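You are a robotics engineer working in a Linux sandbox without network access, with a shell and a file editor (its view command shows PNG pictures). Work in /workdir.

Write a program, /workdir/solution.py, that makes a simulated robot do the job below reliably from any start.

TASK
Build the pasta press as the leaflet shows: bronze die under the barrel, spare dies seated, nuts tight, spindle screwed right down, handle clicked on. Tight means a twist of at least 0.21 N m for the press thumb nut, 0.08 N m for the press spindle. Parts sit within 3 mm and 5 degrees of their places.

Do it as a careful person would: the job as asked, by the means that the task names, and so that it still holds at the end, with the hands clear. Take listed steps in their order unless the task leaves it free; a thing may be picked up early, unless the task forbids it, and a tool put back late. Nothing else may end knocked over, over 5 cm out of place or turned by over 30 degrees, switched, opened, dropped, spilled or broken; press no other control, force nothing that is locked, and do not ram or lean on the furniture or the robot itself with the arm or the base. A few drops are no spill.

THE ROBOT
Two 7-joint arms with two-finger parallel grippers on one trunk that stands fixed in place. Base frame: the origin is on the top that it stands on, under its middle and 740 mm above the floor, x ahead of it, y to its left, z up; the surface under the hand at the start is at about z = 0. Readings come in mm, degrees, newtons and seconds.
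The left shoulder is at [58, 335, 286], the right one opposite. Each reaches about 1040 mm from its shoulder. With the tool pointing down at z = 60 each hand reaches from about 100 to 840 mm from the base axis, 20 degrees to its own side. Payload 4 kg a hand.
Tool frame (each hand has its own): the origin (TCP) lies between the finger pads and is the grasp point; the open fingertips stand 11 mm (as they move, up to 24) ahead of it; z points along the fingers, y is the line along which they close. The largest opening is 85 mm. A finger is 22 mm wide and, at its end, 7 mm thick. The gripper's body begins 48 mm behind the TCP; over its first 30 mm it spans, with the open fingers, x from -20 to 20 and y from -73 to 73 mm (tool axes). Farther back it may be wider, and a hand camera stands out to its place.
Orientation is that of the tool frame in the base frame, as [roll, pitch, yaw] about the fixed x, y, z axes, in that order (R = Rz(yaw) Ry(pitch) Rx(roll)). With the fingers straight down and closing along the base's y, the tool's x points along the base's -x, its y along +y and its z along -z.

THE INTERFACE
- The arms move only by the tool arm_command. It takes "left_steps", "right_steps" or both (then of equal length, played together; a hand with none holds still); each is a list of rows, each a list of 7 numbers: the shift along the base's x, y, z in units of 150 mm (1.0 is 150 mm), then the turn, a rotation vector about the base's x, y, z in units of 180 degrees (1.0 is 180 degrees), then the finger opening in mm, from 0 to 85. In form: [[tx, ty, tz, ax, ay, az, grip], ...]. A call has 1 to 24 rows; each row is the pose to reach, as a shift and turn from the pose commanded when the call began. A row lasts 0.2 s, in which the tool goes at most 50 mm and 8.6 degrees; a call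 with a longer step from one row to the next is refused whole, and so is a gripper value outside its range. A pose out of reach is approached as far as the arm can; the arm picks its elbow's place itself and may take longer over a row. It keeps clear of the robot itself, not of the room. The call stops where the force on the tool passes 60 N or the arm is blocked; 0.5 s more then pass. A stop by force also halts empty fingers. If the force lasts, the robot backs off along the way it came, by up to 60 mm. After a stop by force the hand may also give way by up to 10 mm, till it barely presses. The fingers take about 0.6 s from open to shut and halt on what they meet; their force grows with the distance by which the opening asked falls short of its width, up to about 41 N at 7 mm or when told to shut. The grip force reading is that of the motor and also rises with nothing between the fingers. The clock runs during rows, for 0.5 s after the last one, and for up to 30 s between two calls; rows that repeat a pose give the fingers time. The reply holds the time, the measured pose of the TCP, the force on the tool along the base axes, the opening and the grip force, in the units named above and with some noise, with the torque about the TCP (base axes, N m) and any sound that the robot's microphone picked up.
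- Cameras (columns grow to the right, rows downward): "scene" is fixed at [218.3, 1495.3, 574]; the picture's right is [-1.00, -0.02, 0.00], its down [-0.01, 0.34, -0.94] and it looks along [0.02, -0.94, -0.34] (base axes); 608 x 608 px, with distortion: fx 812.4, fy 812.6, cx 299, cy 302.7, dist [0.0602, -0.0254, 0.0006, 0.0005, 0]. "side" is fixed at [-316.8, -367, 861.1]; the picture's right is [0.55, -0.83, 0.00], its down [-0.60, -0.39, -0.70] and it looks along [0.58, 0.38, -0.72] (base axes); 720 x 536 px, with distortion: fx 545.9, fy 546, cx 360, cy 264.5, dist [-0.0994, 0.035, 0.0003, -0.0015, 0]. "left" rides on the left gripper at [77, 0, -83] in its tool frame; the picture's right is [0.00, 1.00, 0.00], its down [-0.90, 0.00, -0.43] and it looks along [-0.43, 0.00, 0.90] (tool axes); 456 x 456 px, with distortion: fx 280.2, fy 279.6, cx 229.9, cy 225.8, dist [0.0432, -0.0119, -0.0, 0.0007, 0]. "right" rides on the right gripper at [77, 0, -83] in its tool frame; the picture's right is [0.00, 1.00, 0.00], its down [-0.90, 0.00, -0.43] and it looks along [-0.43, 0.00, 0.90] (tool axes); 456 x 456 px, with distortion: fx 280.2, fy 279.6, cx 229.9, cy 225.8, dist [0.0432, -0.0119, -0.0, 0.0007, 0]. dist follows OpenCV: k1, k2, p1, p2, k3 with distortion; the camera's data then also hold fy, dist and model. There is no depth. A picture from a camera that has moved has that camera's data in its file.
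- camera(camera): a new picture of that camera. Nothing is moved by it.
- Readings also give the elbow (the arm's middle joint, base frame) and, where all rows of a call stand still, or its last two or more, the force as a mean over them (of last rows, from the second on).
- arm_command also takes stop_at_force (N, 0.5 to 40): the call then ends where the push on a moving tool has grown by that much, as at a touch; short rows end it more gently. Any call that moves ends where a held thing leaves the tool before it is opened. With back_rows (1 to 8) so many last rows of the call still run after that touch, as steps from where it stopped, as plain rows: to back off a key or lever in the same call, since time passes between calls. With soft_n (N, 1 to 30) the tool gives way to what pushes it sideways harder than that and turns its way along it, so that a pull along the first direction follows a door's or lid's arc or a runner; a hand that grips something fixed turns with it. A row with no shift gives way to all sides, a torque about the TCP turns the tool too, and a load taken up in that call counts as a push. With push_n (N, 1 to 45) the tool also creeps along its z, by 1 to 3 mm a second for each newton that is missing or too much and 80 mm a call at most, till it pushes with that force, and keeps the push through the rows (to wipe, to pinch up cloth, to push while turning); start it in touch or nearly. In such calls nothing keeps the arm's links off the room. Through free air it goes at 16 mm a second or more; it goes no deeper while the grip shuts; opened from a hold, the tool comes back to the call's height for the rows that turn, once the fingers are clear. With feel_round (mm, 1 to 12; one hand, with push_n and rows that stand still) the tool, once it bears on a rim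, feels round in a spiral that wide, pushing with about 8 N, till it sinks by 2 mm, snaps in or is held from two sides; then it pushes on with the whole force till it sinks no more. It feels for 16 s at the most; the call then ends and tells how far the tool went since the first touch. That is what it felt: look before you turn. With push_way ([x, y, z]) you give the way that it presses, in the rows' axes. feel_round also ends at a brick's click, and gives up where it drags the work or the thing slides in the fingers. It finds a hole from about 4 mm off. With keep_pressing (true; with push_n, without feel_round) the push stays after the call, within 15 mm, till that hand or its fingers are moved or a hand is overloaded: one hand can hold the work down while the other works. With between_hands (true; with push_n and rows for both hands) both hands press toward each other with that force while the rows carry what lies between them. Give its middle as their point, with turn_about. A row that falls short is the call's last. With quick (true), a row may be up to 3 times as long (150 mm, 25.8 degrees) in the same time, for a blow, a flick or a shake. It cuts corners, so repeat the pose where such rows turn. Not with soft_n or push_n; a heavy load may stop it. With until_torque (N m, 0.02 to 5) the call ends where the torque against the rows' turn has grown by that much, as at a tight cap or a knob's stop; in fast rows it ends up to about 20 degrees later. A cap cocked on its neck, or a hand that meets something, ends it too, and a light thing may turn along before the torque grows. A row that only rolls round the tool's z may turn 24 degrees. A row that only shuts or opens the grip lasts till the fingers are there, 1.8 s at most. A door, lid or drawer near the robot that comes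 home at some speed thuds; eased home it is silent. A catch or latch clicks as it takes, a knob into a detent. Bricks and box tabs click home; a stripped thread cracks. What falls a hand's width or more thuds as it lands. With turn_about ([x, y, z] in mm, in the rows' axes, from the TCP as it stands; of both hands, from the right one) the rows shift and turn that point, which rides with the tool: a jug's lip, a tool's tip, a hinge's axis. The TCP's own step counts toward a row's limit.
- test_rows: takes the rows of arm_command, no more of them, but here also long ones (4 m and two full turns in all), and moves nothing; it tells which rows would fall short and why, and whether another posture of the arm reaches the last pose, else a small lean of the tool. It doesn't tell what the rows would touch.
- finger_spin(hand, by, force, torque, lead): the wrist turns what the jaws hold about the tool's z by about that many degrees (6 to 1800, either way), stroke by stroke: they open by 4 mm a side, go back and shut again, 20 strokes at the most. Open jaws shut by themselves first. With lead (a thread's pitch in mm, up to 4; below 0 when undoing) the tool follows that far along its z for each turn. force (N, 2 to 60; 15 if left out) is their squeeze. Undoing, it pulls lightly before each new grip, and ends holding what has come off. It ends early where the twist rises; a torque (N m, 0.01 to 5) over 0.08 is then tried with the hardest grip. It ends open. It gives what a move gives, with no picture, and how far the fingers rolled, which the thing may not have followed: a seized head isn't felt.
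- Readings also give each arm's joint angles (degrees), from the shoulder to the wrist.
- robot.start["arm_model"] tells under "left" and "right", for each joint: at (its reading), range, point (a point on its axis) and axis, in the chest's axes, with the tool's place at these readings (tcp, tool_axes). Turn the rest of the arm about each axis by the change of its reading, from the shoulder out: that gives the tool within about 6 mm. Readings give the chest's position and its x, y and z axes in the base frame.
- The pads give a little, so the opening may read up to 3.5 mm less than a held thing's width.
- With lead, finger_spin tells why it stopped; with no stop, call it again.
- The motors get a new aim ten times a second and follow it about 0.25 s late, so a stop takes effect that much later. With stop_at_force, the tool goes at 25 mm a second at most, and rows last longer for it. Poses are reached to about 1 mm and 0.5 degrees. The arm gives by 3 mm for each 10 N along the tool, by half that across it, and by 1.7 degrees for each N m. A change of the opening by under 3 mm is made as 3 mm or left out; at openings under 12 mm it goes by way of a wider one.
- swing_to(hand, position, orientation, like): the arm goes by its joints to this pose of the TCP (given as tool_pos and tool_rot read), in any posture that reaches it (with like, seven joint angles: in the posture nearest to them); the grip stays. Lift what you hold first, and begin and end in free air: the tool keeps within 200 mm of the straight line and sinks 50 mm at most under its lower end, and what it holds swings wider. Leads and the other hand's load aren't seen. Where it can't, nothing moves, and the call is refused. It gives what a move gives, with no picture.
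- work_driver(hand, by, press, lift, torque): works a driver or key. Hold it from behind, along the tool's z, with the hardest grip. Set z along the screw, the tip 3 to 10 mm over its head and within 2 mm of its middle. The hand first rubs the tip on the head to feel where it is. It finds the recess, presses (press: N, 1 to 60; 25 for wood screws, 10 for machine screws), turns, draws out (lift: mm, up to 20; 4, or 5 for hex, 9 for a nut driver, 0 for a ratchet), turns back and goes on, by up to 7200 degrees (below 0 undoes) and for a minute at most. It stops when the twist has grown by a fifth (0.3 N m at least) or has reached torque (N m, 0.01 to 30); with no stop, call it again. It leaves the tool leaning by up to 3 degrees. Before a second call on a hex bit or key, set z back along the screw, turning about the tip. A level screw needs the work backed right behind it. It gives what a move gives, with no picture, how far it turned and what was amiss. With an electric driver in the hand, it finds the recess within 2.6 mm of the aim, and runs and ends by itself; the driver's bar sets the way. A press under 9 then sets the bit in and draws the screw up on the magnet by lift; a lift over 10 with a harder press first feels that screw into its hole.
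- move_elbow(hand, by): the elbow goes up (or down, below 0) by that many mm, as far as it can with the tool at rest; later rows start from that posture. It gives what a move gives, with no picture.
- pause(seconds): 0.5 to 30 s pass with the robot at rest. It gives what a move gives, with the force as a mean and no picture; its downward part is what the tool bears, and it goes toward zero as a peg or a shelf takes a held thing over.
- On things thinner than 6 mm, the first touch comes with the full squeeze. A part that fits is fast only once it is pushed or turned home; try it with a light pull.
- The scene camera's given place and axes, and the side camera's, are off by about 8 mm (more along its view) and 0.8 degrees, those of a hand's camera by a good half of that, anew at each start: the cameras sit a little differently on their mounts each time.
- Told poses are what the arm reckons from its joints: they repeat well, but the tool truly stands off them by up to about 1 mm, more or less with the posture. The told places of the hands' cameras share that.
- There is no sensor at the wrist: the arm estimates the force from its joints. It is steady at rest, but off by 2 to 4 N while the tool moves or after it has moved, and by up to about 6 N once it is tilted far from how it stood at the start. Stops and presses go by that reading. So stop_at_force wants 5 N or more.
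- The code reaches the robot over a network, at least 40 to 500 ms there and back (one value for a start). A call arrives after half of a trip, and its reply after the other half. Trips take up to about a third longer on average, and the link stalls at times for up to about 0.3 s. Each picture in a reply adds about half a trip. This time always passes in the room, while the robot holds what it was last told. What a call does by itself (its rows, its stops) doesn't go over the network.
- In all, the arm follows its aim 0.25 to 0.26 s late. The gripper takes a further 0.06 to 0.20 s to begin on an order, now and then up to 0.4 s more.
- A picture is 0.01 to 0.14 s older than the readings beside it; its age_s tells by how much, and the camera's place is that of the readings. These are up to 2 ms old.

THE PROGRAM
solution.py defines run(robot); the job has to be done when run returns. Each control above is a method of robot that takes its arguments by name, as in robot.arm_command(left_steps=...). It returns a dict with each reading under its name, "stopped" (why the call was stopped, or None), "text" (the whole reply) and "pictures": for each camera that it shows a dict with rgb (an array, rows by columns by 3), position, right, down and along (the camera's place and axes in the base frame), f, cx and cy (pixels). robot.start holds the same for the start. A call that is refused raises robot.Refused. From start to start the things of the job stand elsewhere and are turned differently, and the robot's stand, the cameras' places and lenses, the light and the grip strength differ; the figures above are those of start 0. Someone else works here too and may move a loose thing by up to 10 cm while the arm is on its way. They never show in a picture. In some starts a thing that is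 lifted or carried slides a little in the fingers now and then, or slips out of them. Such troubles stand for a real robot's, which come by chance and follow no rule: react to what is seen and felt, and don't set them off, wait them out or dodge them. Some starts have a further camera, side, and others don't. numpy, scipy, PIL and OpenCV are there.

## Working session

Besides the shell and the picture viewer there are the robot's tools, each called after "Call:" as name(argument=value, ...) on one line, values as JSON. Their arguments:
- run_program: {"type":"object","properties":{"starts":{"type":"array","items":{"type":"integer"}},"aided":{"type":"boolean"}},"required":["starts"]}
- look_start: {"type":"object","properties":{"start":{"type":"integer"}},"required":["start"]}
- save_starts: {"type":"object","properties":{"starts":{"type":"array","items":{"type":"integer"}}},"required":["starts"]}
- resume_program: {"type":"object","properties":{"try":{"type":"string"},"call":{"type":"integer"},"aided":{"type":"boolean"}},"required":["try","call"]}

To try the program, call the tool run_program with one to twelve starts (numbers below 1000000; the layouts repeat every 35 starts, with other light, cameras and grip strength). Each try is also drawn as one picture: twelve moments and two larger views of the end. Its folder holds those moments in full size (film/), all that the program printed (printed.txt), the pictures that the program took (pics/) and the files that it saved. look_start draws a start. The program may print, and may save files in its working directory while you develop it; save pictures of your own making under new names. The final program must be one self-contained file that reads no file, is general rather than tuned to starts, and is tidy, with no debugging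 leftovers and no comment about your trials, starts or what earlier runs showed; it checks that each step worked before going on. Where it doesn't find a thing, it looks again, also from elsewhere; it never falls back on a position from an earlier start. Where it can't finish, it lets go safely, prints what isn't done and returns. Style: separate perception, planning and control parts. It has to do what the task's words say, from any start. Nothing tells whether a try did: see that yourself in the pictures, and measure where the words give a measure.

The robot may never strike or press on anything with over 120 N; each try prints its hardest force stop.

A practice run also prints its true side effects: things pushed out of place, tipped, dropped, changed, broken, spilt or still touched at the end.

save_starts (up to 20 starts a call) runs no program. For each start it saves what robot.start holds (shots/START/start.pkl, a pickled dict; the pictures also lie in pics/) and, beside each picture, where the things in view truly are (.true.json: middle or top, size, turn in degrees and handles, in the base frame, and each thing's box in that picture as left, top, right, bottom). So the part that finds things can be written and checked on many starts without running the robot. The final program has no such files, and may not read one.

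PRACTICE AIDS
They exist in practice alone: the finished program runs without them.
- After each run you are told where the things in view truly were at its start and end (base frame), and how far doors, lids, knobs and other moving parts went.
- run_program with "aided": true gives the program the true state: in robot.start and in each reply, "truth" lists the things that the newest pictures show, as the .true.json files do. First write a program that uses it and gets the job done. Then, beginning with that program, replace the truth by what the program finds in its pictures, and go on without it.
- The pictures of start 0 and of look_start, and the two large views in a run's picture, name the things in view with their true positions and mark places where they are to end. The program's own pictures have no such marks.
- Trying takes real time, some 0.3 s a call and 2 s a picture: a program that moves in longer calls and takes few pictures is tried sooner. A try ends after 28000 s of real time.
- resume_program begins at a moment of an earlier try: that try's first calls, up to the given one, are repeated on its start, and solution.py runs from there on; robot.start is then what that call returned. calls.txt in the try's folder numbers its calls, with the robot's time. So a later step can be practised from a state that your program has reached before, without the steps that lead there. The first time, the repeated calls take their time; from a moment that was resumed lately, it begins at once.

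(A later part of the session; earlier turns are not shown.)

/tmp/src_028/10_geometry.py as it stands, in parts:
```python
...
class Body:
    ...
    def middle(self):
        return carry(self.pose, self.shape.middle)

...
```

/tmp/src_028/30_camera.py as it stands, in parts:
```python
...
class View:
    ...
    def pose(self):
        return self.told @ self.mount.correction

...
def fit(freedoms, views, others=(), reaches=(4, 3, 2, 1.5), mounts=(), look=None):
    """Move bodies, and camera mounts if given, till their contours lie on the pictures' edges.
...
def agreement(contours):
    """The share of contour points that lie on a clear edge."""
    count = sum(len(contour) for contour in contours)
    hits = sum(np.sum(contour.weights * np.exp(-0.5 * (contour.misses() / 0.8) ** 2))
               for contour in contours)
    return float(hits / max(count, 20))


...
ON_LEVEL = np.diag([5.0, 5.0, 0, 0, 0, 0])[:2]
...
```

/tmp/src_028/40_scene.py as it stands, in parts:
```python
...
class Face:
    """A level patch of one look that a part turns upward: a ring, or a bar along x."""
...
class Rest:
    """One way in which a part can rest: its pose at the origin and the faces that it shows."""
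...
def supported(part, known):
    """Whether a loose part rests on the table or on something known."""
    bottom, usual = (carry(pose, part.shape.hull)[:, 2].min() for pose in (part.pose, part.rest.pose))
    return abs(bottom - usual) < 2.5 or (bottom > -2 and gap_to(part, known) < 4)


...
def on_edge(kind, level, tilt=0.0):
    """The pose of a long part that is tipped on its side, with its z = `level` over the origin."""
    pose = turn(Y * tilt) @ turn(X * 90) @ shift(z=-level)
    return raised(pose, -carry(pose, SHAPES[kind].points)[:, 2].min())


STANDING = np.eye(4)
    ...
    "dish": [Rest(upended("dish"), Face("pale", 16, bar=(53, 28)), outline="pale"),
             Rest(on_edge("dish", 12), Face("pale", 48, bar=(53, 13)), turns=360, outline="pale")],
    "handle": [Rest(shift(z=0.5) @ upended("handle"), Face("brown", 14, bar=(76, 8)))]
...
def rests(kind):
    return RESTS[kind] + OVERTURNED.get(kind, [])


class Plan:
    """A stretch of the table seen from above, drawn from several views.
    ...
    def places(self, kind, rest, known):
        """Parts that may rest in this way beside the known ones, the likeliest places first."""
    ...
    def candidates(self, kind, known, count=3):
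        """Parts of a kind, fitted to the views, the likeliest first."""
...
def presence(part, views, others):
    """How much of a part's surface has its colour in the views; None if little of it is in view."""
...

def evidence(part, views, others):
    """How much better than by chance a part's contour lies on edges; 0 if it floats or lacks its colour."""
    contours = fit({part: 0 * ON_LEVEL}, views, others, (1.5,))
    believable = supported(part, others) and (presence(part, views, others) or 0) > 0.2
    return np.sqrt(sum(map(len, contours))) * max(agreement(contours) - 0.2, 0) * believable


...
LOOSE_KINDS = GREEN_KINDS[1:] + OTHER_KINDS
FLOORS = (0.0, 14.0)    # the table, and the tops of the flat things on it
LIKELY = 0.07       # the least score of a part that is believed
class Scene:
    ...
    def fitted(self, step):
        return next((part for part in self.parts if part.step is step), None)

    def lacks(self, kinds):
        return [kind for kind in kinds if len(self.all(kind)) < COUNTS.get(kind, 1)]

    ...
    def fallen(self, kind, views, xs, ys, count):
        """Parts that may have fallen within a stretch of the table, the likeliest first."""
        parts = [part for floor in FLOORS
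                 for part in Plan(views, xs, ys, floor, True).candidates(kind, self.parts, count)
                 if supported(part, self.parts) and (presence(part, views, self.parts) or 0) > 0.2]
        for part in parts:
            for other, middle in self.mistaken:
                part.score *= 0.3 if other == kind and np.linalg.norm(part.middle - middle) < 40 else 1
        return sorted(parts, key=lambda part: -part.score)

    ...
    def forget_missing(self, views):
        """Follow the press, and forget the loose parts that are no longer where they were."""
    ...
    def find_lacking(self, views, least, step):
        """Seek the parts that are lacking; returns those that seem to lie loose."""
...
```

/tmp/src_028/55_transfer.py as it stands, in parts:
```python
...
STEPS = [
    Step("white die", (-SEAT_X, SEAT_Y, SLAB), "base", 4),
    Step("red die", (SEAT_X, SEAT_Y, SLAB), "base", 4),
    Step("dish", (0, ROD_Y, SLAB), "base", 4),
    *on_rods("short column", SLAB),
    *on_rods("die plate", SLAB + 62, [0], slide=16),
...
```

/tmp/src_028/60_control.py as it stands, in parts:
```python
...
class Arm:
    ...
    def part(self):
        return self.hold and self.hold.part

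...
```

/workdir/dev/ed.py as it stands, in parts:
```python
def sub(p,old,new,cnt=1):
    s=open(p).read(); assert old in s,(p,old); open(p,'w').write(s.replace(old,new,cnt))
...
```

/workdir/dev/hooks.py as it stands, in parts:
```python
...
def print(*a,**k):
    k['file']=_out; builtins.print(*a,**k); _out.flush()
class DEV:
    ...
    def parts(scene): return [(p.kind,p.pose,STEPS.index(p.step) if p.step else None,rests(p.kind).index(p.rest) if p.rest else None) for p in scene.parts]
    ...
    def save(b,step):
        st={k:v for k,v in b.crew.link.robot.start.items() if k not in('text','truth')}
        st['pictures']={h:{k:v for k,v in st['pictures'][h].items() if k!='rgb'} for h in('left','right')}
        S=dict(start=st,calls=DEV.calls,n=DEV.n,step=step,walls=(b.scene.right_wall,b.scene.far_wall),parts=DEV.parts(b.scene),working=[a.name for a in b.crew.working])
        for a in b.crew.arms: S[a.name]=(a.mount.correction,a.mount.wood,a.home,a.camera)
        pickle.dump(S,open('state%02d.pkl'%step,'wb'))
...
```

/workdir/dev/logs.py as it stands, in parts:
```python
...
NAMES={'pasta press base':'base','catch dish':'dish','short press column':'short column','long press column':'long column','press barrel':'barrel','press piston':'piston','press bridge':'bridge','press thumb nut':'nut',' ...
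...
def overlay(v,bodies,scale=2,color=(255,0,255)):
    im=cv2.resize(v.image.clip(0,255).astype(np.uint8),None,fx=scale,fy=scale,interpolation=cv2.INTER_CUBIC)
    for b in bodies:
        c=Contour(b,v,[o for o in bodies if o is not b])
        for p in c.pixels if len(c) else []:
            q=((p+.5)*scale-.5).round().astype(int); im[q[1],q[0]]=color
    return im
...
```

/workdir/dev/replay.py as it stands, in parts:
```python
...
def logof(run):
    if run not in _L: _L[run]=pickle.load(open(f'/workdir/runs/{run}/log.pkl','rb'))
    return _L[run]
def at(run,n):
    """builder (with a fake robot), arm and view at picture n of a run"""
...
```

```bash
cd /workdir && cat dev/ed.py && python3 - <<'E'
exec(open('dev/ed.py').read())
E
python3 - <<'E'
import re
p='/workdir/src/40_scene.py'; s=open(p).read()
old='''    """How much better than by chance a part's contour lies on edges; 0 if it floats or lacks its colour."""
    contours = fit({part: 0 * ON_LEVEL}, views, others, (1.5,))
    believable = supported(part, others) and (presence(part, views, others) or 0) > 0.2
    return np.sqrt(sum(map(len, contours))) * max(agreement(contours) - 0.2, 0) * believable
'''
new='''    """How much better than by chance a part's contour lies on edges, weighted by how likely its pose is."""
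    contours = fit({part: 0 * ON_LEVEL}, views, others, (1.5,))
    weight = believable(part, views, others) * (0.85 if part.pose[2, 2] < -0.9 else 1.0)
    return weight * np.sqrt(sum(map(len, contours))) * max(agreement(contours) - 0.2, 0)
'''
assert old in s; s=s.replace(old,new)
old='''def evidence(part'''
new='''def believable(part, views, others):
    return supported(part, others) and (presence(part, views, others) or 0) > 0.2


def evidence(part'''
s=s.replace(old,new)
old="if supported(part, self.parts) and (presence(part, views, self.parts) or 0) > 0.2]"
assert old in s; s=s.replace(old,"if believable(part, views, self.parts)]")
open(p,'w').write(s)
E
cat > dev/t29.py <<'E'
# replays the far-view search after a drop: RUN first count step kind
exec(open('/workdir/dev/replay.py').read())
run,n0,cnt,stp=sys.argv[1],int(sys.argv[2]),int(sys.argv[3]),int(sys.argv[4]); least=float(sys.argv[5]) if len(sys.argv)>5 else 2*LIKELY
ns=list(range(n0,n0+cnt)); V=[at(run,n)[2] for n in ns]
b=at(run,n0)[0]; sc=b.scene; kind=STEPS[stp].kind
E=[e for e in logof(run)['log'] if e['n'] in ns]
T={(t['name'],tuple(np.round(t['centre'])),t['tilt']) for e in E for t in e['truth'] if DEV.NAMES.get(t['name'],t['name'])==kind}
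print(run,kind,'true',[(tuple(map(int,c)),tl) for _,c,tl in T],'lacks',sc.lacks(LOOSE_KINDS))
DEV.truth=[t for e in E for t in e['truth']]
t=time.time(); sc.forget_missing(V)
for k in range(3):
    f=sc.find_lacking(V,least,STEPS[stp])
    if not f: break
    for p in f: sc.parts.remove(p); sc.mistaken.append((p.kind,p.middle))
print('fitted',sc.fitted(STEPS[stp]) is not None,round(time.time()-t),'s')
E
(python3 dev/t29.py 026_start17 55 3 4; python3 dev/t29.py 026_start19 37 3 2;  python3 dev/t29.py 026_start22 56 3 5) > /tmp/a.out 2>&1 & (python3 dev/t29.py 026_start18 150 3 14; python3 dev/t29.py 026_start20 180 3 14) > /tmp/b.out 2>&1; wait; cat /tmp/a.out /tmp/b.out | cut -c1-220
```

```text
def sub(p,old,new,cnt=1):
    s=open(p).read(); assert old in s,(p,old); open(p,'w').write(s.replace(old,new,cnt))
def between(p,a,b,new):
    s=open(p).read(); i=s.index(a); j=s.index(b,i) if b else len(s); open(p,'w').write(s[:i]+new+s[j:])
026_start17 short column true [((367, 133, 47), 0), ((331, -26, 26), 90)] lacks ['short column']
    q 0.67 2018    press [0.2 0.6] -0.02 err[0.1 0.6 0. ] yaw-0.2
    fitted short column 0.15 181 [0.  0.7] 0.0 err[36.  15.3 21. ] tilt90 0.09492857754230499
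    found [('short column', array([331., -26.,  24.]), 0.52, 'err[-0.5  0.2 -2. ] tilt90')] lacks []
    fitted short column 0.15 181 [0.  0.7] 0.0 err[36.  15.3 21. ] tilt90 0.09492857754230499
    found [('short column', array([ 208., -303.,   55.]), 0.18, 'err[-122.6 -276.8   29. ] tilt90')] lacks []
    fitted short column 0.15 181 [0.  0.7] 0.0 err[36.  15.3 21. ] tilt90 0.09492857754230499
    found [('short column', array([331., -26.,  24.]), 0.16, 'err[-0.5  0.2 -2. ] tilt90')] lacks []
fitted False 4 s
026_start19 dish true [((369, 144, 32), 0)] lacks ['dish']
    q 0.57 1631    press [ 0.3 -1.1] 0.07 err[ 0.7 -0.9  0. ] yaw0.2
    confirm short column 0.33 0.09 [-2.6  1.   0. ] err[ 0.8 -2.3  0. ]
    fitted dish 0.27 402 [1.7 1.3] -0.04 err[-9.6 -5.4 -4. ] yaw-0.8 0.849887490272522
    found [] lacks ['dish']
fitted False 4 s
026_start22 die plate true [((209, 29, 32), 17)] lacks ['die plate']
    q 0.55 2630    press [-0.1  0.1] 0.01 err[-0.4 -0.1  0. ] yaw0.6
    fitted die plate 0.13 599 [-0.5 -0.8] 0.04 err[-32.5 -95.3  52. ] yaw-13.3 tilt17 0.1870950609445572
    found [('die plate', array([208.,  29.,  32.]), 0.3, 'err[-0.6 -0.4 -0.2] yaw-0.4 tilt17')] lacks []
    fitted die plate 0.13 599 [-0.5 -0.8] 0.04 err[-32.5 -95.3  52. ] yaw-13.3 tilt17 0.1870950609445572
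    found [] lacks ['die plate']
fitted False 9 s
026_start18 spindle true [((242, 111, 37), 71)] lacks ['spindle']
    q 0.64 1674    press [0.  0.3] -0.08 err[0.  0.4 0. ] yaw0.0
    fitted spindle 0.0 0 [0. 0.] -0.0 err[  8.9  64.  206.4] tilt71 None
    found [('spindle', array([241., 113.,  33.]), 0.36, 'err[-1.   1.7 -3.7] tilt71')] lacks []
    fitted spindle 0.0 0 [0. 0.] -0.0 err[  8.9  64.  206.4] tilt71 None
    found [('spindle', array([570.,  23.,  12.]), 0.19, 'err[328.4 -87.6 -25. ] tilt71')] lacks []
    fitted spindle 0.0 0 [0. 0.] -0.0 err[  8.9  64.  206.4] tilt71 None
    found [('spindle', array([568.,  81.,  16.]), 0.17, 'err[325.5 -30.3 -21.2] tilt71')] lacks []
fitted False 8 s
026_start20 spindle true [((469, -19, 12), 84)] lacks ['spindle']
    q 0.64 2157    press [ 0.5 -0.3] 0.21 err[-0.1 -0.1  0. ] yaw0.3
    fitted spindle 0.2 61 [ 0.1 -0.2] 0.0 err[-128.1   -9.4  231.4] tilt84 0.5062127709388733
    found [('spindle', array([468., -18.,  12.]), 0.36, 'err[-1.   0.8  0. ] tilt84')] lacks []
    fitted spindle 0.2 61 [ 0.1 -0.2] 0.0 err[-128.1   -9.4  231.4] tilt84 0.5062127709388733
    found [('spindle', array([571.,  -3.,  12.]), 0.22, 'err[102.2  16.1   0. ] tilt84')] lacks []
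    fitted spindle 0.2 61 [ 0.1 -0.2] 0.0 err[-128.1   -9.4  231.4] tilt84 0.5062127709388733
    found [] lacks ['spindle']
fitted False 9 s
```

```bash
cd /workdir && cat > /tmp/d.py <<'E'
exec(open('/workdir/dev/replay.py').read())
run='026_start19'; ns=[37,38,39]; V=[at(run,n)[2] for n in ns]
b=at(run,37)[0]; sc=b.scene; sc.forget_missing(V)
for fl in FLOORS:
    P=Plan(V,*sc.extent,fl,True)
    for r in rests('dish')[:1]:
        for p in itertools.islice(P.places('dish',r,sc.parts),3): print(fl,'place',p.middle.round(),round(p.score,2))
        for p in itertools.islice(P.places('dish',r,[]),3): print(fl,'place free',p.middle.round(),round(p.score,2))
    for p in P.candidates('dish',sc.parts,3)[:4]: print(fl,p.middle.round(),round(p.score,2),round(p.quality,2),supported(p,sc.parts),presence(p,V,sc.parts))
im=np.hstack([overlay(v,sc.parts,1,(255,0,255)) for v in V]); Image.fromarray(im).save('view/a.png')
E
python3 /tmp/d.py; sed -n 1,75p src/20_models.py
```

```text
    q 0.57 1631    press [ 0.3 -1.1] 0.07 err[ 0.7 -0.9  0. ] yaw0.2
    confirm short column 0.33 0.09 [-2.6  1.   0. ] err[ 0.8 -2.3  0. ]
0.0 place [550.  -5.  12.] 0.27
0.0 place [550.  49.  12.] 0.26
0.0 place [550.  77.  12.] 0.26
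0.0 place free [350.  63.  12.] 0.47
0.0 place free [374.  87.  12.] 0.43
0.0 place free [140. 459.  12.] 0.43
0.0 [207. 386.  28.] 0.11 0.27 True 0.013355863280594349
0.0 [207. 385.  28.] 0.11 0.26 True 0.011789473704993725
0.0 [553.  10.  28.] 0.05 0.15 True 0.28809434175491333
0.0 [554.  10.  28.] 0.05 0.13 True 0.31858861446380615
14.0 place [150. 443.  26.] 0.45
14.0 place [196. 419.  26.] 0.35
14.0 place [118. 457.  26.] 0.32
14.0 place free [150. 443.  26.] 0.45
14.0 place free [352.  65.  26.] 0.45
14.0 place free [376.  89.  26.] 0.41
14.0 [143. 440.  26.] 0.17 0.38 True 0.015552940778434277
14.0 [144. 439.  26.] 0.17 0.37 True 0.013890315778553486
14.0 [194. 432.  26.] 0.15 0.44 True 0.026409287005662918
14.0 [120. 450.  26.] 0.14 0.44 True 0.015150768682360649


# ======================================================================================
# What the kit, its surroundings and the hand look like
# ======================================================================================

SLAB = 16.0                     # top of the base's slab
ROD_TOP = 220.0
ROD_X, ROD_Y = 72.0, 25.0       # the rods in the base's frame; the press's axis lies between
SEAT_X, SEAT_Y = 49.0, -42.0    # the seats of the spare dies
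ALONG_X = turn(Y * 90)


def turned_part(steps, bores=()):
    """A round part of (radius, low, high) steps; bores are (radius, z) mouths in its faces."""
    edges = [ring(radius, z) for radius, low, high in steps for z in (low, high)]
    return Shape([cylinder(*step) for step in steps], edges + [ring(*bore) for bore in bores])


def cross_piece(half_width, solids, edges):
    holes = [ring(4.7, z, shift(side * ROD_X)) for side in (-1, 1) for z in (0, 12)]
    return Shape([box((-88, 88), (-half_width, half_width), (0, 12))] + solids,
                 [rectangle(88, half_width, z) for z in (0, 12)] + holes + edges)


def base_shape():
    rods = [cylinder(4, SLAB, ROD_TOP, shift(side * ROD_X, ROD_Y)) for side in (-1, 1)]
    slab = [box((-102, 102), (-69, 69), (0, SLAB - 2)), box((-100, 100), (-67, 67), (0, SLAB))]
    return Shape(slab + rods, [rectangle(102, 69, z, corner=5) for z in (0, SLAB - 2)])


def dish_shape():
    corners = [cylinder(8, 0, 24, shift(45 * a, 20 * b)) for a in (-1, 1) for b in (-1, 1)]
    return Shape([box((-45, 45), (-28, 28), (0, 24)), box((-53, 53), (-20, 20), (0, 24))] + corners,
                 [rectangle(53, 28, 24, corner=8), rectangle(50, 25, 24, corner=6), rectangle(53, 28, 0, corner=8)])


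def handle_shape():
    solids = [cylinder(14, 0, 27), cone((14, 12), 27, 30)]
    edges = [ring(6.5, 0), ring(14, 0), ring(14, 27), ring(12, 30)]
    for axis in (planar(0, 0, 21.5, yaw) @ ALONG_X for yaw in (0, 180)):
        solids += [cone((6.9, 9), 10, 72, axis), cone((9, 6), 72, 76, axis)]
        edges += [ring(9, 72, axis), ring(6, 76, axis)]
    return Shape(solids, edges)


def rack_shape():
    """The wooden rack, from the middle between its two outer pegs toward the spindle's cup."""
    pegs = [cylinder(4, 10, 36, shift(x)) for x in (-137.5, -82.5, -27.5, 27.5)]
    return Shape([box((-165, 112), (-27, 27), (0, 10)), cylinder(15, 10, 40, shift(84.5))] + pegs,
                 [line((-160, y, 10), (107, y, 10)) for y in (-27, 27)])


def leaflet_shape():
    """The tent card, from the middle of its front edge; x points away from the robot."""
    slope = shift(z=4) @ turn(Y * -53.3)
    corners = carry(slope, [(0, -210, 0), (0, 210, 0), (305, 210, 0), (305, -210, 0)])
    face = Solid(False, (152.5, 210, 2), slope @ shift(152.5, 0, -2))
    under = [box((0.75 * z + 3, 240 - 0.2 * z), (-209, 209), (0, z)) for z in (20, 80, 150, 230)]
    return Shape([face] + under,
                 [line(corners[i - 1], corners[i], 10) for i in range(3)], spacing=10)


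DIE = turned_part([(20, 0, 15)])
SHAPES = {
    "base": base_shape(),
    "white die": DIE,
    "red die": DIE,
    "bronze die": DIE,
    "dish": dish_shape(),
    "short column": turned_part([(10, 0, 62)], [(5.2, 0), (5.2, 62)]),
    "long column": turned_part([(8, 0, 100)], [(5.2, 0), (5.2, 100)]),
    "die plate": cross_piece(28, [], [ring(20.6, 12), ring(15.5, 0)]),
    "barrel": turned_part([(27, 0, 10), (23, 10, 64)], [(19, 64), (20.6, 0)]),
    "piston": turned_part([(18, 0, 15), (9, 15, 75)]),
```

View /workdir/view/a.png

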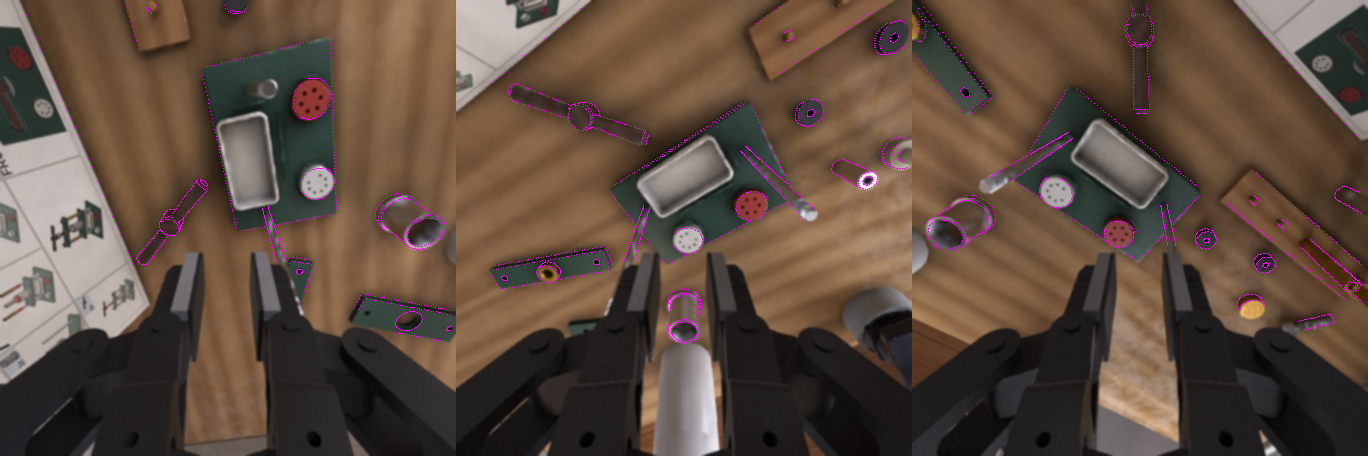

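```bash
cd /workdir && cat src/30_camera.py
```

```text
# ======================================================================================
# Perception: pictures, and fitting shapes to their edges
# ======================================================================================

def tints(colours):
    """How warm, how green and how bright colours are, on a log scale."""
    red, green, blue = np.moveaxis(np.log(colours + np.float32(4)), -1, 0)
    return red - blue, green - (red + blue) / 2, (red + green + blue) / 3


def ramp(values, zero, one):
    return np.clip((values - zero) / (one - zero), 0, 1)


def looks_of(image, wood):
    """How much each pixel looks like each of the kit's materials, judged against the wood."""
    warm, green, bright = (a - b for a, b in zip(tints(image), tints(wood)))
    wooden = ((np.abs(warm) < 0.2) & (np.abs(green) < 0.05)).astype(np.float32)
    around = [cv2.blur(layer, (61, 61)) for layer in (wooden * bright, wooden)]
    bright = bright - around[0] / (around[1] + 0.01)
    red = ramp(green, -0.15, -0.25)
    grey = ramp(warm, -0.22, -0.42) * ramp(green, 0.06, 0.02) * (1 - red)
    return {"green": ramp(green, 0.0, 0.07) * ramp(warm, -0.45, -0.65),
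            "brass": ramp(green, 0.05, 0.12) * ramp(warm, -0.62, -0.42),
            "red": red,
            "brown": ramp(green - 0.09 * warm, -0.025, -0.06) * ramp(bright, 0.3, 0.1) * (1 - red),
            "grey": grey,
            "steel": grey * ramp(bright, -0.25, 0.0),
            "white": grey * ramp(bright, 0.1, 0.35),
            "black": grey * ramp(bright, -0.05, -0.25),
            "dark": ramp(bright, -0.1, -0.6),
            "pale": ramp(warm, -0.22, -0.42)}


class Mount:
    """How a hand's camera truly sits, as a correction of its told pose, and how it shows wood."""

    def __init__(self, picture):
        self.correction = np.eye(4)
        upper = picture["rgb"][:260].reshape(-1, 3).astype(np.float32)
        warm = tints(upper)[0]
        self.wood = np.median(upper[np.abs(warm - np.percentile(warm, 80)) < 0.15], axis=0)


class View:
    """One picture of a hand camera, with the bodies of the robot that may stand in its way."""

    def __init__(self, picture, mount, robot):
        axes = np.array([picture["right"], picture["down"], picture["along"]], float).T
        self.told = shift(*picture["position"])
        self.told[:3, :3] = Rotation.from_matrix(axes).as_matrix()
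        self.mount = mount
        self.robot = robot
        self.image = cv2.GaussianBlur(picture["rgb"].astype(np.float32), (0, 0), 0.7)
        self.size = np.array(self.image.shape[1::-1])
        self.lens = np.array([[picture["f"], 0, picture["cx"]],
                              [0, picture.get("fy", picture["f"]), picture["cy"]], [0, 0, 1]])
        self.distortion = np.array(picture.get("dist", np.zeros(5)), float)

    @property
    def pose(self):
        return self.told @ self.mount.correction

    @property
    def eye(self):
        return self.pose[:3, 3]

    def looks(self):
        return {look: (250 * layer).astype(np.uint8)
                for look, layer in looks_of(self.image, self.mount.wood).items()}

    def project(self, points):
        local = carry(inverse(self.pose), points)
        depth = np.maximum(local[..., 2], 1e-3)
        x, y = (np.clip(local[..., i] / depth, -1.5, 1.5) for i in (0, 1))
        k1, k2, p1, p2, k3 = self.distortion
        r2 = x * x + y * y
        gain = 1 + r2 * (k1 + r2 * (k2 + r2 * k3))
        bent = np.stack([x * gain + 2 * p1 * x * y + p2 * (r2 + 2 * x * x),
                         y * gain + 2 * p2 * x * y + p1 * (r2 + 2 * y * y)], axis=-1)
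        return bent * np.diag(self.lens)[:2] + self.lens[:2, 2]

    def rays(self, pixels):
        flat = cv2.undistortPoints(np.asarray(pixels, float).reshape(-1, 1, 2),
                                   self.lens, self.distortion)[:, 0]
        return unit(np.c_[flat, np.ones(len(flat))] @ self.pose[:3, :3].T)

    def on_level(self, pixels, height):
        rays = self.rays(pixels)
        return self.eye + rays * (height - self.eye[2]) / np.minimum(rays[:, 2:], -1e-3)

    def inside(self, pixels, margin=2.0):
        return ((pixels > margin) & (pixels < self.size - 1 - margin)).all(axis=-1)

    def colours(self, pixels, image=None):
        pixels = np.asarray(pixels, np.float32)
        grid = pixels.reshape(len(pixels), -1, 2)
        found = cv2.remap(self.image if image is None else image, grid, None,
                          cv2.INTER_LINEAR, borderMode=cv2.BORDER_REPLICATE)
        return found.reshape(pixels.shape[:-1] + found.shape[2:])

    def share(self, look, pixels):
        """How much pixels have a look, from 0 to 1."""
        return self.colours(pixels, self.looks[look]) / np.float32(250)

    def shows(self, points, others=()):
        """Which points are in the picture, hidden neither by the robot nor by other bodies."""
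        shown = self.inside(self.project(points), 5.0)
        for other in (*self.robot, *others):
            if shown.any():
                shown[shown] = ~other.hides(self.eye, points[shown], 0.7)
        return shown

    def open_at(self, level, others=()):
        """A mask of the pixels that see down to a level, past the robot and other bodies."""
        mask = np.zeros(self.image.shape[:2], np.uint8)
        mask[3:-3, 3:-3] = 1
        for body in (*self.robot, *others):
            for skin in body.shape.skins:
                points = carry(body.pose, skin)
                points = points[(points[:, 2] > level - 3) & ((points - self.eye) @ self.pose[:3, 2] > 20)]
                if len(points) > 2:
                    outline = cv2.convexHull(self.project(points).round().astype(np.int32))
                    cv2.fillConvexPoly(mask, outline, 0)
                    cv2.polylines(mask, [outline], True, 0, 2 if body.shape.radius < 150 else 6)
        return mask.astype(np.float32)


class Contour:
    """The edge points of a body that a view should show, with their normals in the picture."""

    def __init__(self, body, view, others=()):
        eye = view.eye
        local, tangents = body.shape.contour(carry(inverse(body.pose), eye))
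        points = carry(body.pose, local)
        rays = unit(points - eye)
        across = np.cross(rays, tangents @ body.pose[:3, :3].T)
        keep = (np.linalg.norm(across, axis=1) > 0.2) & ~body.hides(eye, points - 0.3 * rays, -0.1)
        across = unit(across) * np.linalg.norm(points - eye, axis=1)[:, None] / view.lens[0, 0]

        def covered(pixels):
            return body.hides(eye, points + pixels * across + 300 * rays)

        one, other = covered(0.5), covered(-0.5)
        outer = one != other
        keep &= outer | (covered(2.5) & covered(-2.5))
        self.unhidden = int(keep.sum())
        keep &= view.shows(points, others)
        across[one] *= -1
        self.body, self.view = body, view
        self.local, self.outer = local[keep], outer[keep]
        points, across = points[keep], across[keep]
        along = view.project(points + 0.2 * tangents[keep] @ body.pose[:3, :3].T) - view.project(points)
        normals = unit(along[:, ::-1] * [1, -1])
        outward = np.sum(normals * (view.project(points + across) - view.project(points)), axis=1)
        self.normals = normals * np.where(outward < 0, -1, 1)[:, None]

    def __len__(self):
        return len(self.local)

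    @property
    def pixels(self):
        return self.view.project(carry(self.body.pose, self.local))

    def match(self, reach, look=None):
        """Find the edge within so many pixels of each point: any, or the outline of a look."""
        steps = np.arange(-reach - 1.5, reach + 1.51, 0.5)
        pixels = self.pixels
        samples = pixels[:, None] + steps[:, None] * self.normals[:, None]
        along = self.normals[:, None, ::-1] * [1, -1]
        beside = [samples + side * along for side in (-1, 0, 1)]
        if look:
            profile = 100 * np.mean([self.view.share(look, row) for row in beside], axis=0)
            slope = np.maximum(profile[:, :-2] - profile[:, 2:], 0) * self.outer[:, None]
            profile = profile[..., None]
        else:
            profile = np.mean([self.view.colours(row) for row in beside], axis=0)
            slope = np.linalg.norm(profile[:, 2:] - profile[:, :-2], axis=-1)
        steps = steps[2:-2]
        before, here, after = slope[:, :-2], slope[:, 1:-1], slope[:, 2:]
        merit = here * (here >= before) * (here > after) * np.exp(-0.5 * (steps / reach) ** 2)
        rows, best = np.arange(len(pixels)), merit.argmax(axis=1)
        before, here, after = before[rows, best], here[rows, best], after[rows, best]
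        bend = np.maximum(2 * here - before - after, 1e-6)
        offsets = steps[best] + 0.25 * np.clip((after - before) / bend, -1, 1)
        self.targets = pixels + offsets[:, None] * self.normals
        contrast = here / (profile[rows, best + 2].mean(axis=-1) + 25)
        self.weights = np.clip((contrast - 0.04) / 0.12, 0, 1) * (merit[rows, best] > 0)

    def misses(self):
        """How far each point lies from the edge that was found for it, in pixels."""
        return np.sum((self.targets - self.pixels) * self.normals, axis=1)

    def slopes(self):
        """The points, and how a shift of each moves it along its normal."""
        points = carry(self.body.pose, self.local)
        pixels = self.view.project(points)
        moves = [self.view.project(points + 0.1 * axis) - pixels for axis in np.eye(3)]
        return points, np.stack([np.sum(m * self.normals, axis=1) for m in moves], axis=1) * 10


def twist_pose(twist):
    return shift(*twist[:3]) @ turn(twist[3:])


def fit(freedoms, views, others=(), reaches=(4, 3, 2, 1.5), mounts=(), look=None):
    """Move bodies, and camera mounts if given, till their contours lie on the pictures' edges.

    `freedoms` maps each body to the rows (shift, turn about its middle) along which it may
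    move; a row's length is how far it may be expected to.  Returns the last contours.
    """
    starts = dict(zip(freedoms, np.cumsum([0] + [len(rows) for rows in freedoms.values()])))
    count = sum(len(rows) for rows in freedoms.values())
    starts.update({mount: count + 6 * i for i, mount in enumerate(mounts)})
    count += 6 * len(mounts)
    mount_rows = np.diag([4.0, 4.0, 4.0, 0.5, 0.5, 0.5])
    total, contours = np.zeros(count), []
    for reach in reaches:
        contours = [Contour(body, view, [o for o in others if o is not body])
                    for body in freedoms for view in views]
        contours = [contour for contour in contours if len(contour)]
        for contour in contours:
            contour.match(reach, look)
        for _ in range(3):
            normal, right = np.eye(count), -total
            for contour in contours:
                body, view, misses = contour.body, contour.view, contour.misses()
                points, slopes = contour.slopes()
                rows = np.zeros((len(points), count))
                turning = np.radians(np.cross(points - body.middle, slopes))
                rows[:, starts[body]:starts[body] + len(freedoms[body])] = \
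                    np.c_[slopes, turning] @ freedoms[body].T
                if view.mount in starts:
                    axes = view.pose[:3, :3]
                    turning = np.radians(np.cross(points - view.eye, slopes))
                    rows[:, starts[view.mount]:starts[view.mount] + 6] = \
                        -np.c_[slopes @ axes, turning @ axes] @ mount_rows
                weights = contour.weights / (1 + (misses / (0.4 * reach)) ** 2) ** 2
                normal += (rows.T * weights) @ rows
                right = right + (rows.T * weights) @ misses
            step = np.linalg.solve(normal, right)
            total = total + step
            for body, rows in freedoms.items():
                twist = step[starts[body]:starts[body] + len(rows)] @ rows
                body.pose = moved(turned_about(body.pose, twist[3:], body.middle), twist[:3])
            for mount in mounts:
                twist = step[starts[mount]:starts[mount] + 6] @ mount_rows
                mount.correction = mount.correction @ twist_pose(twist)
    return contours


def agreement(contours):
    """The share of contour points that lie on a clear edge."""
    count = sum(len(contour) for contour in contours)
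    hits = sum(np.sum(contour.weights * np.exp(-0.5 * (contour.misses() / 0.8) ** 2))
               for contour in contours)
    return float(hits / max(count, 20))


EVERY_WAY = np.diag([3.0, 3.0, 3.0, 4.0, 4.0, 4.0])
ON_LEVEL = np.diag([5.0, 5.0, 0, 0, 0, 0])[:2]
ON_LEVEL_TURNING = np.diag([5.0, 5.0, 0, 0, 0, 5.0])[[0, 1, 5]]
```

```bash
cd /workdir && python3 - <<'E'
exec(open('dev/ed.py').read())
sub('src/40_scene.py','''             Rest(on_edge("dish", 12), Face("pale", 48, bar=(53, 13)), turns=360, outline="pale")],''','''             Rest(on_edge("dish", 12), Face("pale", 48, bar=(53, 13)), turns=360, outline="pale"),
             Rest(STANDING, Face("grey", 20, bar=(53, 28)), outline="grey")],''')
E
python3 dev/t29.py 026_start19 37 3 2 2>&1 | cut -c1-200; cat src/50_planning.py
```

```text
026_start19 dish true [((369, 144, 32), 0)] lacks ['dish']
    q 0.57 1631    press [ 0.3 -1.1] 0.07 err[ 0.7 -0.9  0. ] yaw0.2
    confirm short column 0.33 0.09 [-2.6  1.   0. ] err[ 0.8 -2.3  0. ]
    fitted dish 0.27 402 [1.7 1.3] -0.04 err[-9.6 -5.4 -4. ] yaw-0.8 0.849887490272522
    found [('dish', array([367., 145.,  26.]), 0.35, 'err[-1.6  1.2 -6. ] yaw-0.6')] lacks []
    fitted dish 0.27 402 [1.7 1.3] -0.04 err[-9.6 -5.4 -4. ] yaw-0.8 0.849887490272522
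    found [] lacks ['dish']
fitted False 12 s


# ======================================================================================
# Planning: arm postures, clearances and routes
# ======================================================================================

class Kinematics:
    """One arm's chain.  Postures keep joint 3 near zero, so the elbow stands upright."""

    def __init__(self, model, chest):
        self.at = np.array(model["at"], float)
        self.range = np.array(model["range"], float)
        self.points = carry(chest, model["point"])
        self.axes = unit(np.array(model["axis"], float)) @ chest[:3, :3].T
        tool = shift(*model["tcp"])
        tool[:3, :3] = Rotation.from_matrix(np.array(model["tool_axes"]).T).as_matrix()
        self.tool = chest @ tool
        self.shoulder = self.points[1]
        self.upper = np.linalg.norm(self.points[3] - self.points[1])
        self.fore = np.linalg.norm(self.points[5] - self.points[3])
        self.wrist = carry(inverse(self.tool), self.points[5])

    def forward(self, joints):
        """Tool poses, joint points and joint axes for rows of joint angles."""
        joints = np.atleast_2d(joints)
        pose = np.tile(np.eye(4), (len(joints), 1, 1))
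        points, axes = np.zeros((2, len(joints), 7, 3))
        for i, (point, axis) in enumerate(zip(self.points, self.axes)):
            points[:, i] = pose[:, :3, :3] @ point + pose[:, :3, 3]
            axes[:, i] = pose[:, :3, :3] @ axis
            angle = np.radians(joints[:, i] - self.at[i])[:, None, None]
            skew = np.cross(np.eye(3), axis)
            step = np.tile(np.eye(4), (len(joints), 1, 1))
            step[:, :3, :3] += np.sin(angle) * skew + (1 - np.cos(angle)) * (skew @ skew)
            step[:, :3, 3] = point - step[:, :3, :3] @ point
            pose = pose @ step
        return pose @ self.tool, points, axes

    def refine(self, joints, poses, free, rounds):
        """Damped least squares on the free joints; also tells which poses were reached."""
        joints = np.array(joints, float)
        for _ in range(rounds + 1):
            tools, points, axes = self.forward(joints)
            turns = Rotation.from_matrix(poses[:, :3, :3] @ tools[:, :3, :3].transpose(0, 2, 1))
            error = np.c_[(poses[:, :3, 3] - tools[:, :3, 3]) / 1000, turns.as_rotvec()]
            slope = np.concatenate([np.cross(axes, tools[:, None, :3, 3] - points) / 1000, axes],
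                                   axis=2) * np.array(free)[:, None]
            normal = slope.transpose(0, 2, 1) @ slope + 1e-5 * np.eye(6)
            step = (slope @ np.linalg.solve(normal, error[..., None]))[..., 0]
            joints += np.degrees(np.clip(step, -0.4, 0.4))
        return joints, np.linalg.norm(error * [1, 1, 1, 0.2, 0.2, 0.2], axis=1) < 1e-3

    def postures(self, poses, twist=0.0):
        """Joint angles for tool poses, with joint 3 at `twist`; NaN where out of reach."""
        poses = np.array(poses)
        arm = poses[:, :3, :3] @ self.wrist + poses[:, :3, 3] - self.shoulder
        length = np.linalg.norm(arm, axis=1)
        bend = np.arccos(np.clip((length ** 2 - self.upper ** 2 - self.fore ** 2)
                                 / (2 * self.upper * self.fore), -0.9, 0.995))
        lead = np.arctan2(self.fore * np.sin(bend), self.upper + self.fore * np.cos(bend))
        joints = np.zeros((len(poses), 7))
        joints[:, 0] = np.degrees(np.arctan2(arm[:, 1], arm[:, 0])) * np.sign(self.axes[0, 2])
        joints[:, 1] = np.degrees(np.arccos(arm[:, 2] / length) - lead)
        joints[:, 2] = twist
        joints[:, 3] = np.degrees(bend)
        tools, _, axes = self.forward(joints)
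        pitch = unit(np.cross(np.cross(axes[:, 4], axes[:, 5]), axes[:, 4]))
        frame = np.stack([np.cross(pitch, axes[:, 4]), pitch, axes[:, 4]], axis=2)
        left = frame.transpose(0, 2, 1) @ poses[:, :3, :3] @ tools[:, :3, :3].transpose(0, 2, 1) @ frame
        roll = np.degrees(np.arctan2(left[:, 1, 2], left[:, 0, 2]))
        flip = np.abs(roll) > 120
        joints[:, 4] = wrap(roll + 180 * flip)
        joints[:, 5] = np.degrees(np.arccos(np.clip(left[:, 2, 2], -1, 1))) * np.where(flip, -1, 1)
        spin = np.degrees(np.arctan2(left[:, 2, 1], -left[:, 2, 0])) + 180 * flip
        joints[:, 6] = spin * np.sign(np.sum(axes[:, 4] * axes[:, 6], axis=1))
        joints, reached = self.refine(joints, poses, [1, 1, 0, 1, 1, 1, 1], 7)
        joints = wrap(joints)
        joints[~(reached & self.allows(joints))] = np.nan
        return joints

    def follow(self, joints, poses):
        """The postures through which the arm goes from `joints` along poses; None if it can't."""
        path = []
        for pose in poses:
            (joints,), (reached,) = self.refine([joints], pose[None], np.ones(7), 2)
            if not (reached and self.allows(joints, 0.5)):
                return None
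            path.append(joints)

    def allows(self, joints, share=1.0):
        margin = share * np.array([8, 5, 8, 4, 8, 4, 8])
        margin_low = margin + share * np.array([0, 0, 0, 12, 0, 0, 0])
        return ((joints > self.range[:, 0] + margin_low) & (joints < self.range[:, 1] - margin)).all(axis=-1)

    def strain(self, joints):
        """How near postures come to the joints' ends, a straight wrist or a straight elbow."""
        spare = np.minimum(joints - self.range[:, 0], self.range[:, 1] - joints)
        return (ramp(spare, 30, 5).sum(axis=-1) + ramp(np.abs(joints[..., 5]), 30, 5)
                + ramp(joints[..., 3], 45, 15)) * 2 + np.abs(joints[..., 4]) / 100

    def bodies(self, joints):
        """The foot, upper arm, forearm and wrist in one posture."""
        (tool,), (points,), _ = self.forward(joints)
        return [Body(FOOT, shift(*points[0, :2])), Body(UPPER_ARM, frame_along(points[1], points[3])),
                Body(FOREARM, frame_along(points[3], points[5])), Body(WRIST, tool)]

    def limbs(self, joints):
        """Tool poses, and the middles of balls that fill the upper arm, forearm and wrist."""
        tools, points, axes = self.forward(joints)
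        corners = points[:, [1, 3, 5, 6]]
        balls = [corners[:, i] + share * (corners[:, i + 1] - corners[:, i])
                 for i, shares in enumerate([(0.4, 0.6, 0.8), (0.2, 0.4, 0.6, 0.8), (0, 0.3)])
                 for share in shares]
        balls += [points[:, 3] + side * axes[:, 3] for side in (-25, 25)]
        return tools, np.stack(balls, axis=1)


LIMB_RADIUS = 48.0
LIMB_ROOM = 12.0
MARGIN = 20.0           # that the hand and its load keep on their way
TWISTS = (0.0, -25.0, 25.0, -50.0, 50.0)
WINDOW_FRAME = 12.0     # how far the window's frame stands out from the right wall


def viewpoint(camera, target, distance_, yaw, lean):
    """The tool pose from which its camera has the target in the clear part of its picture."""
    sight = carry(camera, unit(np.array([0, -0.25, 1])) * distance_)
    return tool_pose(target, yaw, lean) @ shift(*-sight)


def straight(start, end, step=12.0, angle=5.0):
    """Poses on the straight way from one pose to another, without the first."""
    count = int(max(1, np.ceil(distance(start, end) / step), np.ceil(angle_between(start, end) / angle)))
    vector, offset = turn_of(end @ inverse(start)), end[:3, 3] - start[:3, 3]
    return [moved(turned_about(start, vector * i / count, start[:3, 3]), offset * i / count)
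            for i in range(1, count + 1)]


class Obstacles:
    """Everything that one arm has to keep clear of, as points and as bounding planes."""

    def __init__(self, scene, robot_points, own_foot, without=()):
        others = np.concatenate([body.points for body in scene.bodies if body not in without]
                                + [robot_points])
        self.cloud = np.concatenate([others, own_foot])
        self.tall = others[others[:, 2] > 90]
        self.right_wall, self.far_wall = scene.right_wall, scene.far_wall

    def clearance(self, shape, pose, enough):
        """The gap between a shape and the nearest obstacle, counted up to `enough`."""
        middle = carry(pose, shape.middle)
        near = self.cloud[np.sum((self.cloud - middle) ** 2, axis=1) < (shape.radius + enough) ** 2]
        near = carry(inverse(pose), near)
        near = near[((near > shape.low - enough) & (near < shape.high + enough)).all(axis=1)]
        gap = shape.distance(near).min() if len(near) else enough
        hull = carry(pose, shape.hull)
        return min(gap, enough, hull[:, 1].min() - self.right_wall, self.far_wall - hull[:, 0].max())

    def limb_clearance(self, balls):
        balls = balls.reshape(-1, 3)
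        wall = self.right_wall + WINDOW_FRAME * (balls[:, 0] < 300)
        gap = min((balls[:, 1] - wall).min(), self.far_wall - balls[:, 0].max(), balls[:, 2].min())
        return min(gap, spatial.distance.cdist(balls, self.tall).min()) - LIMB_RADIUS


class Router:
    """Finds ways for one arm, with its hand and load, among obstacles."""

    def __init__(self, kinematics, obstacles, opening, load=None):
        self.kinematics, self.obstacles = kinematics, obstacles
        self.shapes = [(hand(opening).whole, np.eye(4))] + ([load] if load else [])

    def clearance(self, tool, enough):
        return min(self.obstacles.clearance(shape, tool @ grip, enough) for shape, grip in self.shapes)

    def height(self, tool):
        return min(carry(tool @ grip, shape.hull)[:, 2].min() for shape, grip in self.shapes)

    def stances(self, tools, room):
        """For each tool pose with so much room: its index and a posture that reaches it."""
        twists = [self.kinematics.postures(tools, twist) for twist in TWISTS]
        for index, tool in enumerate(tools):
            postures = [option[index] for option in twists if not np.isnan(option[index, 0])]
            if postures and self.clearance(tool, room) >= room:
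                for posture in postures:
                    if self.obstacles.limb_clearance(self.kinematics.limbs(posture)[1]) > LIMB_ROOM:
                        yield index, posture
                        break

    def free(self, start, end):
        """Whether a swing between two postures is clear; near its ends less room will do."""
        ends = self.kinematics.forward([start, end])[0]
        count = 2 + int(max(np.abs(end - start).max() / 4, distance(*ends) / 15))
        tools, balls = self.kinematics.limbs(np.linspace(start, end, count))
        chord = unit(ends[1, :3, 3] - ends[0, :3, 3])
        stray = np.linalg.norm(np.cross(tools[:, :3, 3] - ends[0, :3, 3], chord), axis=1)
        if stray.max() > 150 or tools[:, 2, 3].min() < ends[:, 2, 3].min() - 35:
            return False
        end_gaps = [self.obstacles.limb_clearance(balls[i]) for i in (0, -1)]
        if self.obstacles.limb_clearance(balls) < min(LIMB_ROOM, min(end_gaps)) - 5:
            return False
        end_gaps = [min(self.clearance(end, MARGIN), self.height(end)) for end in ends]
        for i in np.argsort(np.abs(np.arange(count) - count / 2)):
            need = min([MARGIN] + [gap - 1.5 + 0.15 * distance(tools[i], end)
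                                   for gap, end in zip(end_gaps, ends)])
            if self.height(tools[i]) < need or self.clearance(tools[i], MARGIN) < need:
                return False
        return True

    def roomy(self, joints):
        (tool,), balls = self.kinematics.limbs(joints)
        return self.obstacles.limb_clearance(balls) > LIMB_ROOM and \
            min(self.height(tool), self.clearance(tool, MARGIN)) >= MARGIN

    def lifted(self, joints, height):
        """The posture with the tool raised to a height, and drawn in or out if it has to be."""
        tool = self.kinematics.forward(joints)[0][0]
        if tool[2, 3] > height - 20:
            return joints
        outward = unit((tool[:3, 3] - self.kinematics.shoulder) * [1, 1, 0])
        options = self.kinematics.postures(
            [moved(tool, outward * out + Z * (height - tool[2, 3])) for out in (0, -50, 60, -110, 130)],
            joints[2])
        for option in options:
            if np.abs(option - joints).max() < 100 and \
                    self.obstacles.limb_clearance(self.kinematics.limbs(option)[1]) > LIMB_ROOM:
                return option
        return None

    def exits(self, joints):
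        """Roomy postures to which the arm can swing from a tight spot, the tool kept as it points."""
        tool = self.kinematics.forward(joints)[0][0]
        poses = [moved(tool, carry(turn(Z * angle), (out, 0, up)))
                 for out, up in ((110, 60), (70, 15), (160, 120), (170, 30)) for angle in range(0, 360, 30)]
        options = [option for option in self.kinematics.postures(poses, joints[2])
                   if np.abs(option - joints).max() < 70 and self.roomy(option)]
        options.sort(key=lambda option: -self.clearance(self.kinematics.forward(option)[0][0], 70))
        return list(itertools.islice((option for option in options if self.free(joints, option)), 2))

    def ways(self, start, goal):
        """Ways to try between two postures, the simplest first."""
        yield [start, goal]
        for height in (200, 290, 370, 450):
            a, b, c = (self.lifted(posture, height) for posture in (start, goal, (start + goal) / 2))
            for way in ([a], [b], [c], [a, b], [a, c, b]):
                if all(posture is not None for posture in way):
                    yield [start] + way + [goal]

    def detours(self, start, goal):
        ends = list(itertools.product([start] + self.exits(start), [goal] + self.exits(goal)))
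        for a, b in ends[1:]:
            for way in self.ways(a, b):
                yield [start] + way + [goal]
        random = np.random.default_rng(0)
        for a, b in itertools.islice(itertools.cycle(ends), 90):
            c, d = (self.lifted(end, random.uniform(150, 450)) for end in (a, b))
            middle = (a + b) / 2 + random.normal(0, [20, 15, 0, 20, 25, 20, 50])
            if c is not None and d is not None and self.kinematics.allows(middle):
                yield [start, a, c, middle, d, b, goal]

    def routes(self, start, goal):
        """Lists of postures to swing through from start to goal."""
        known = {}

        def clear(a, b):
            key = a.tobytes() + b.tobytes()
            if key not in known:
                known[key] = a is b or ((b is goal or self.roomy(b)) and self.free(a, b))
            return known[key]

        for way in itertools.chain(self.ways(start, goal), self.detours(start, goal)):
            if all(clear(a, b) for a, b in zip(way, way[1:])):
                yield [b for a, b in zip(way, way[1:]) if a is not b]
```

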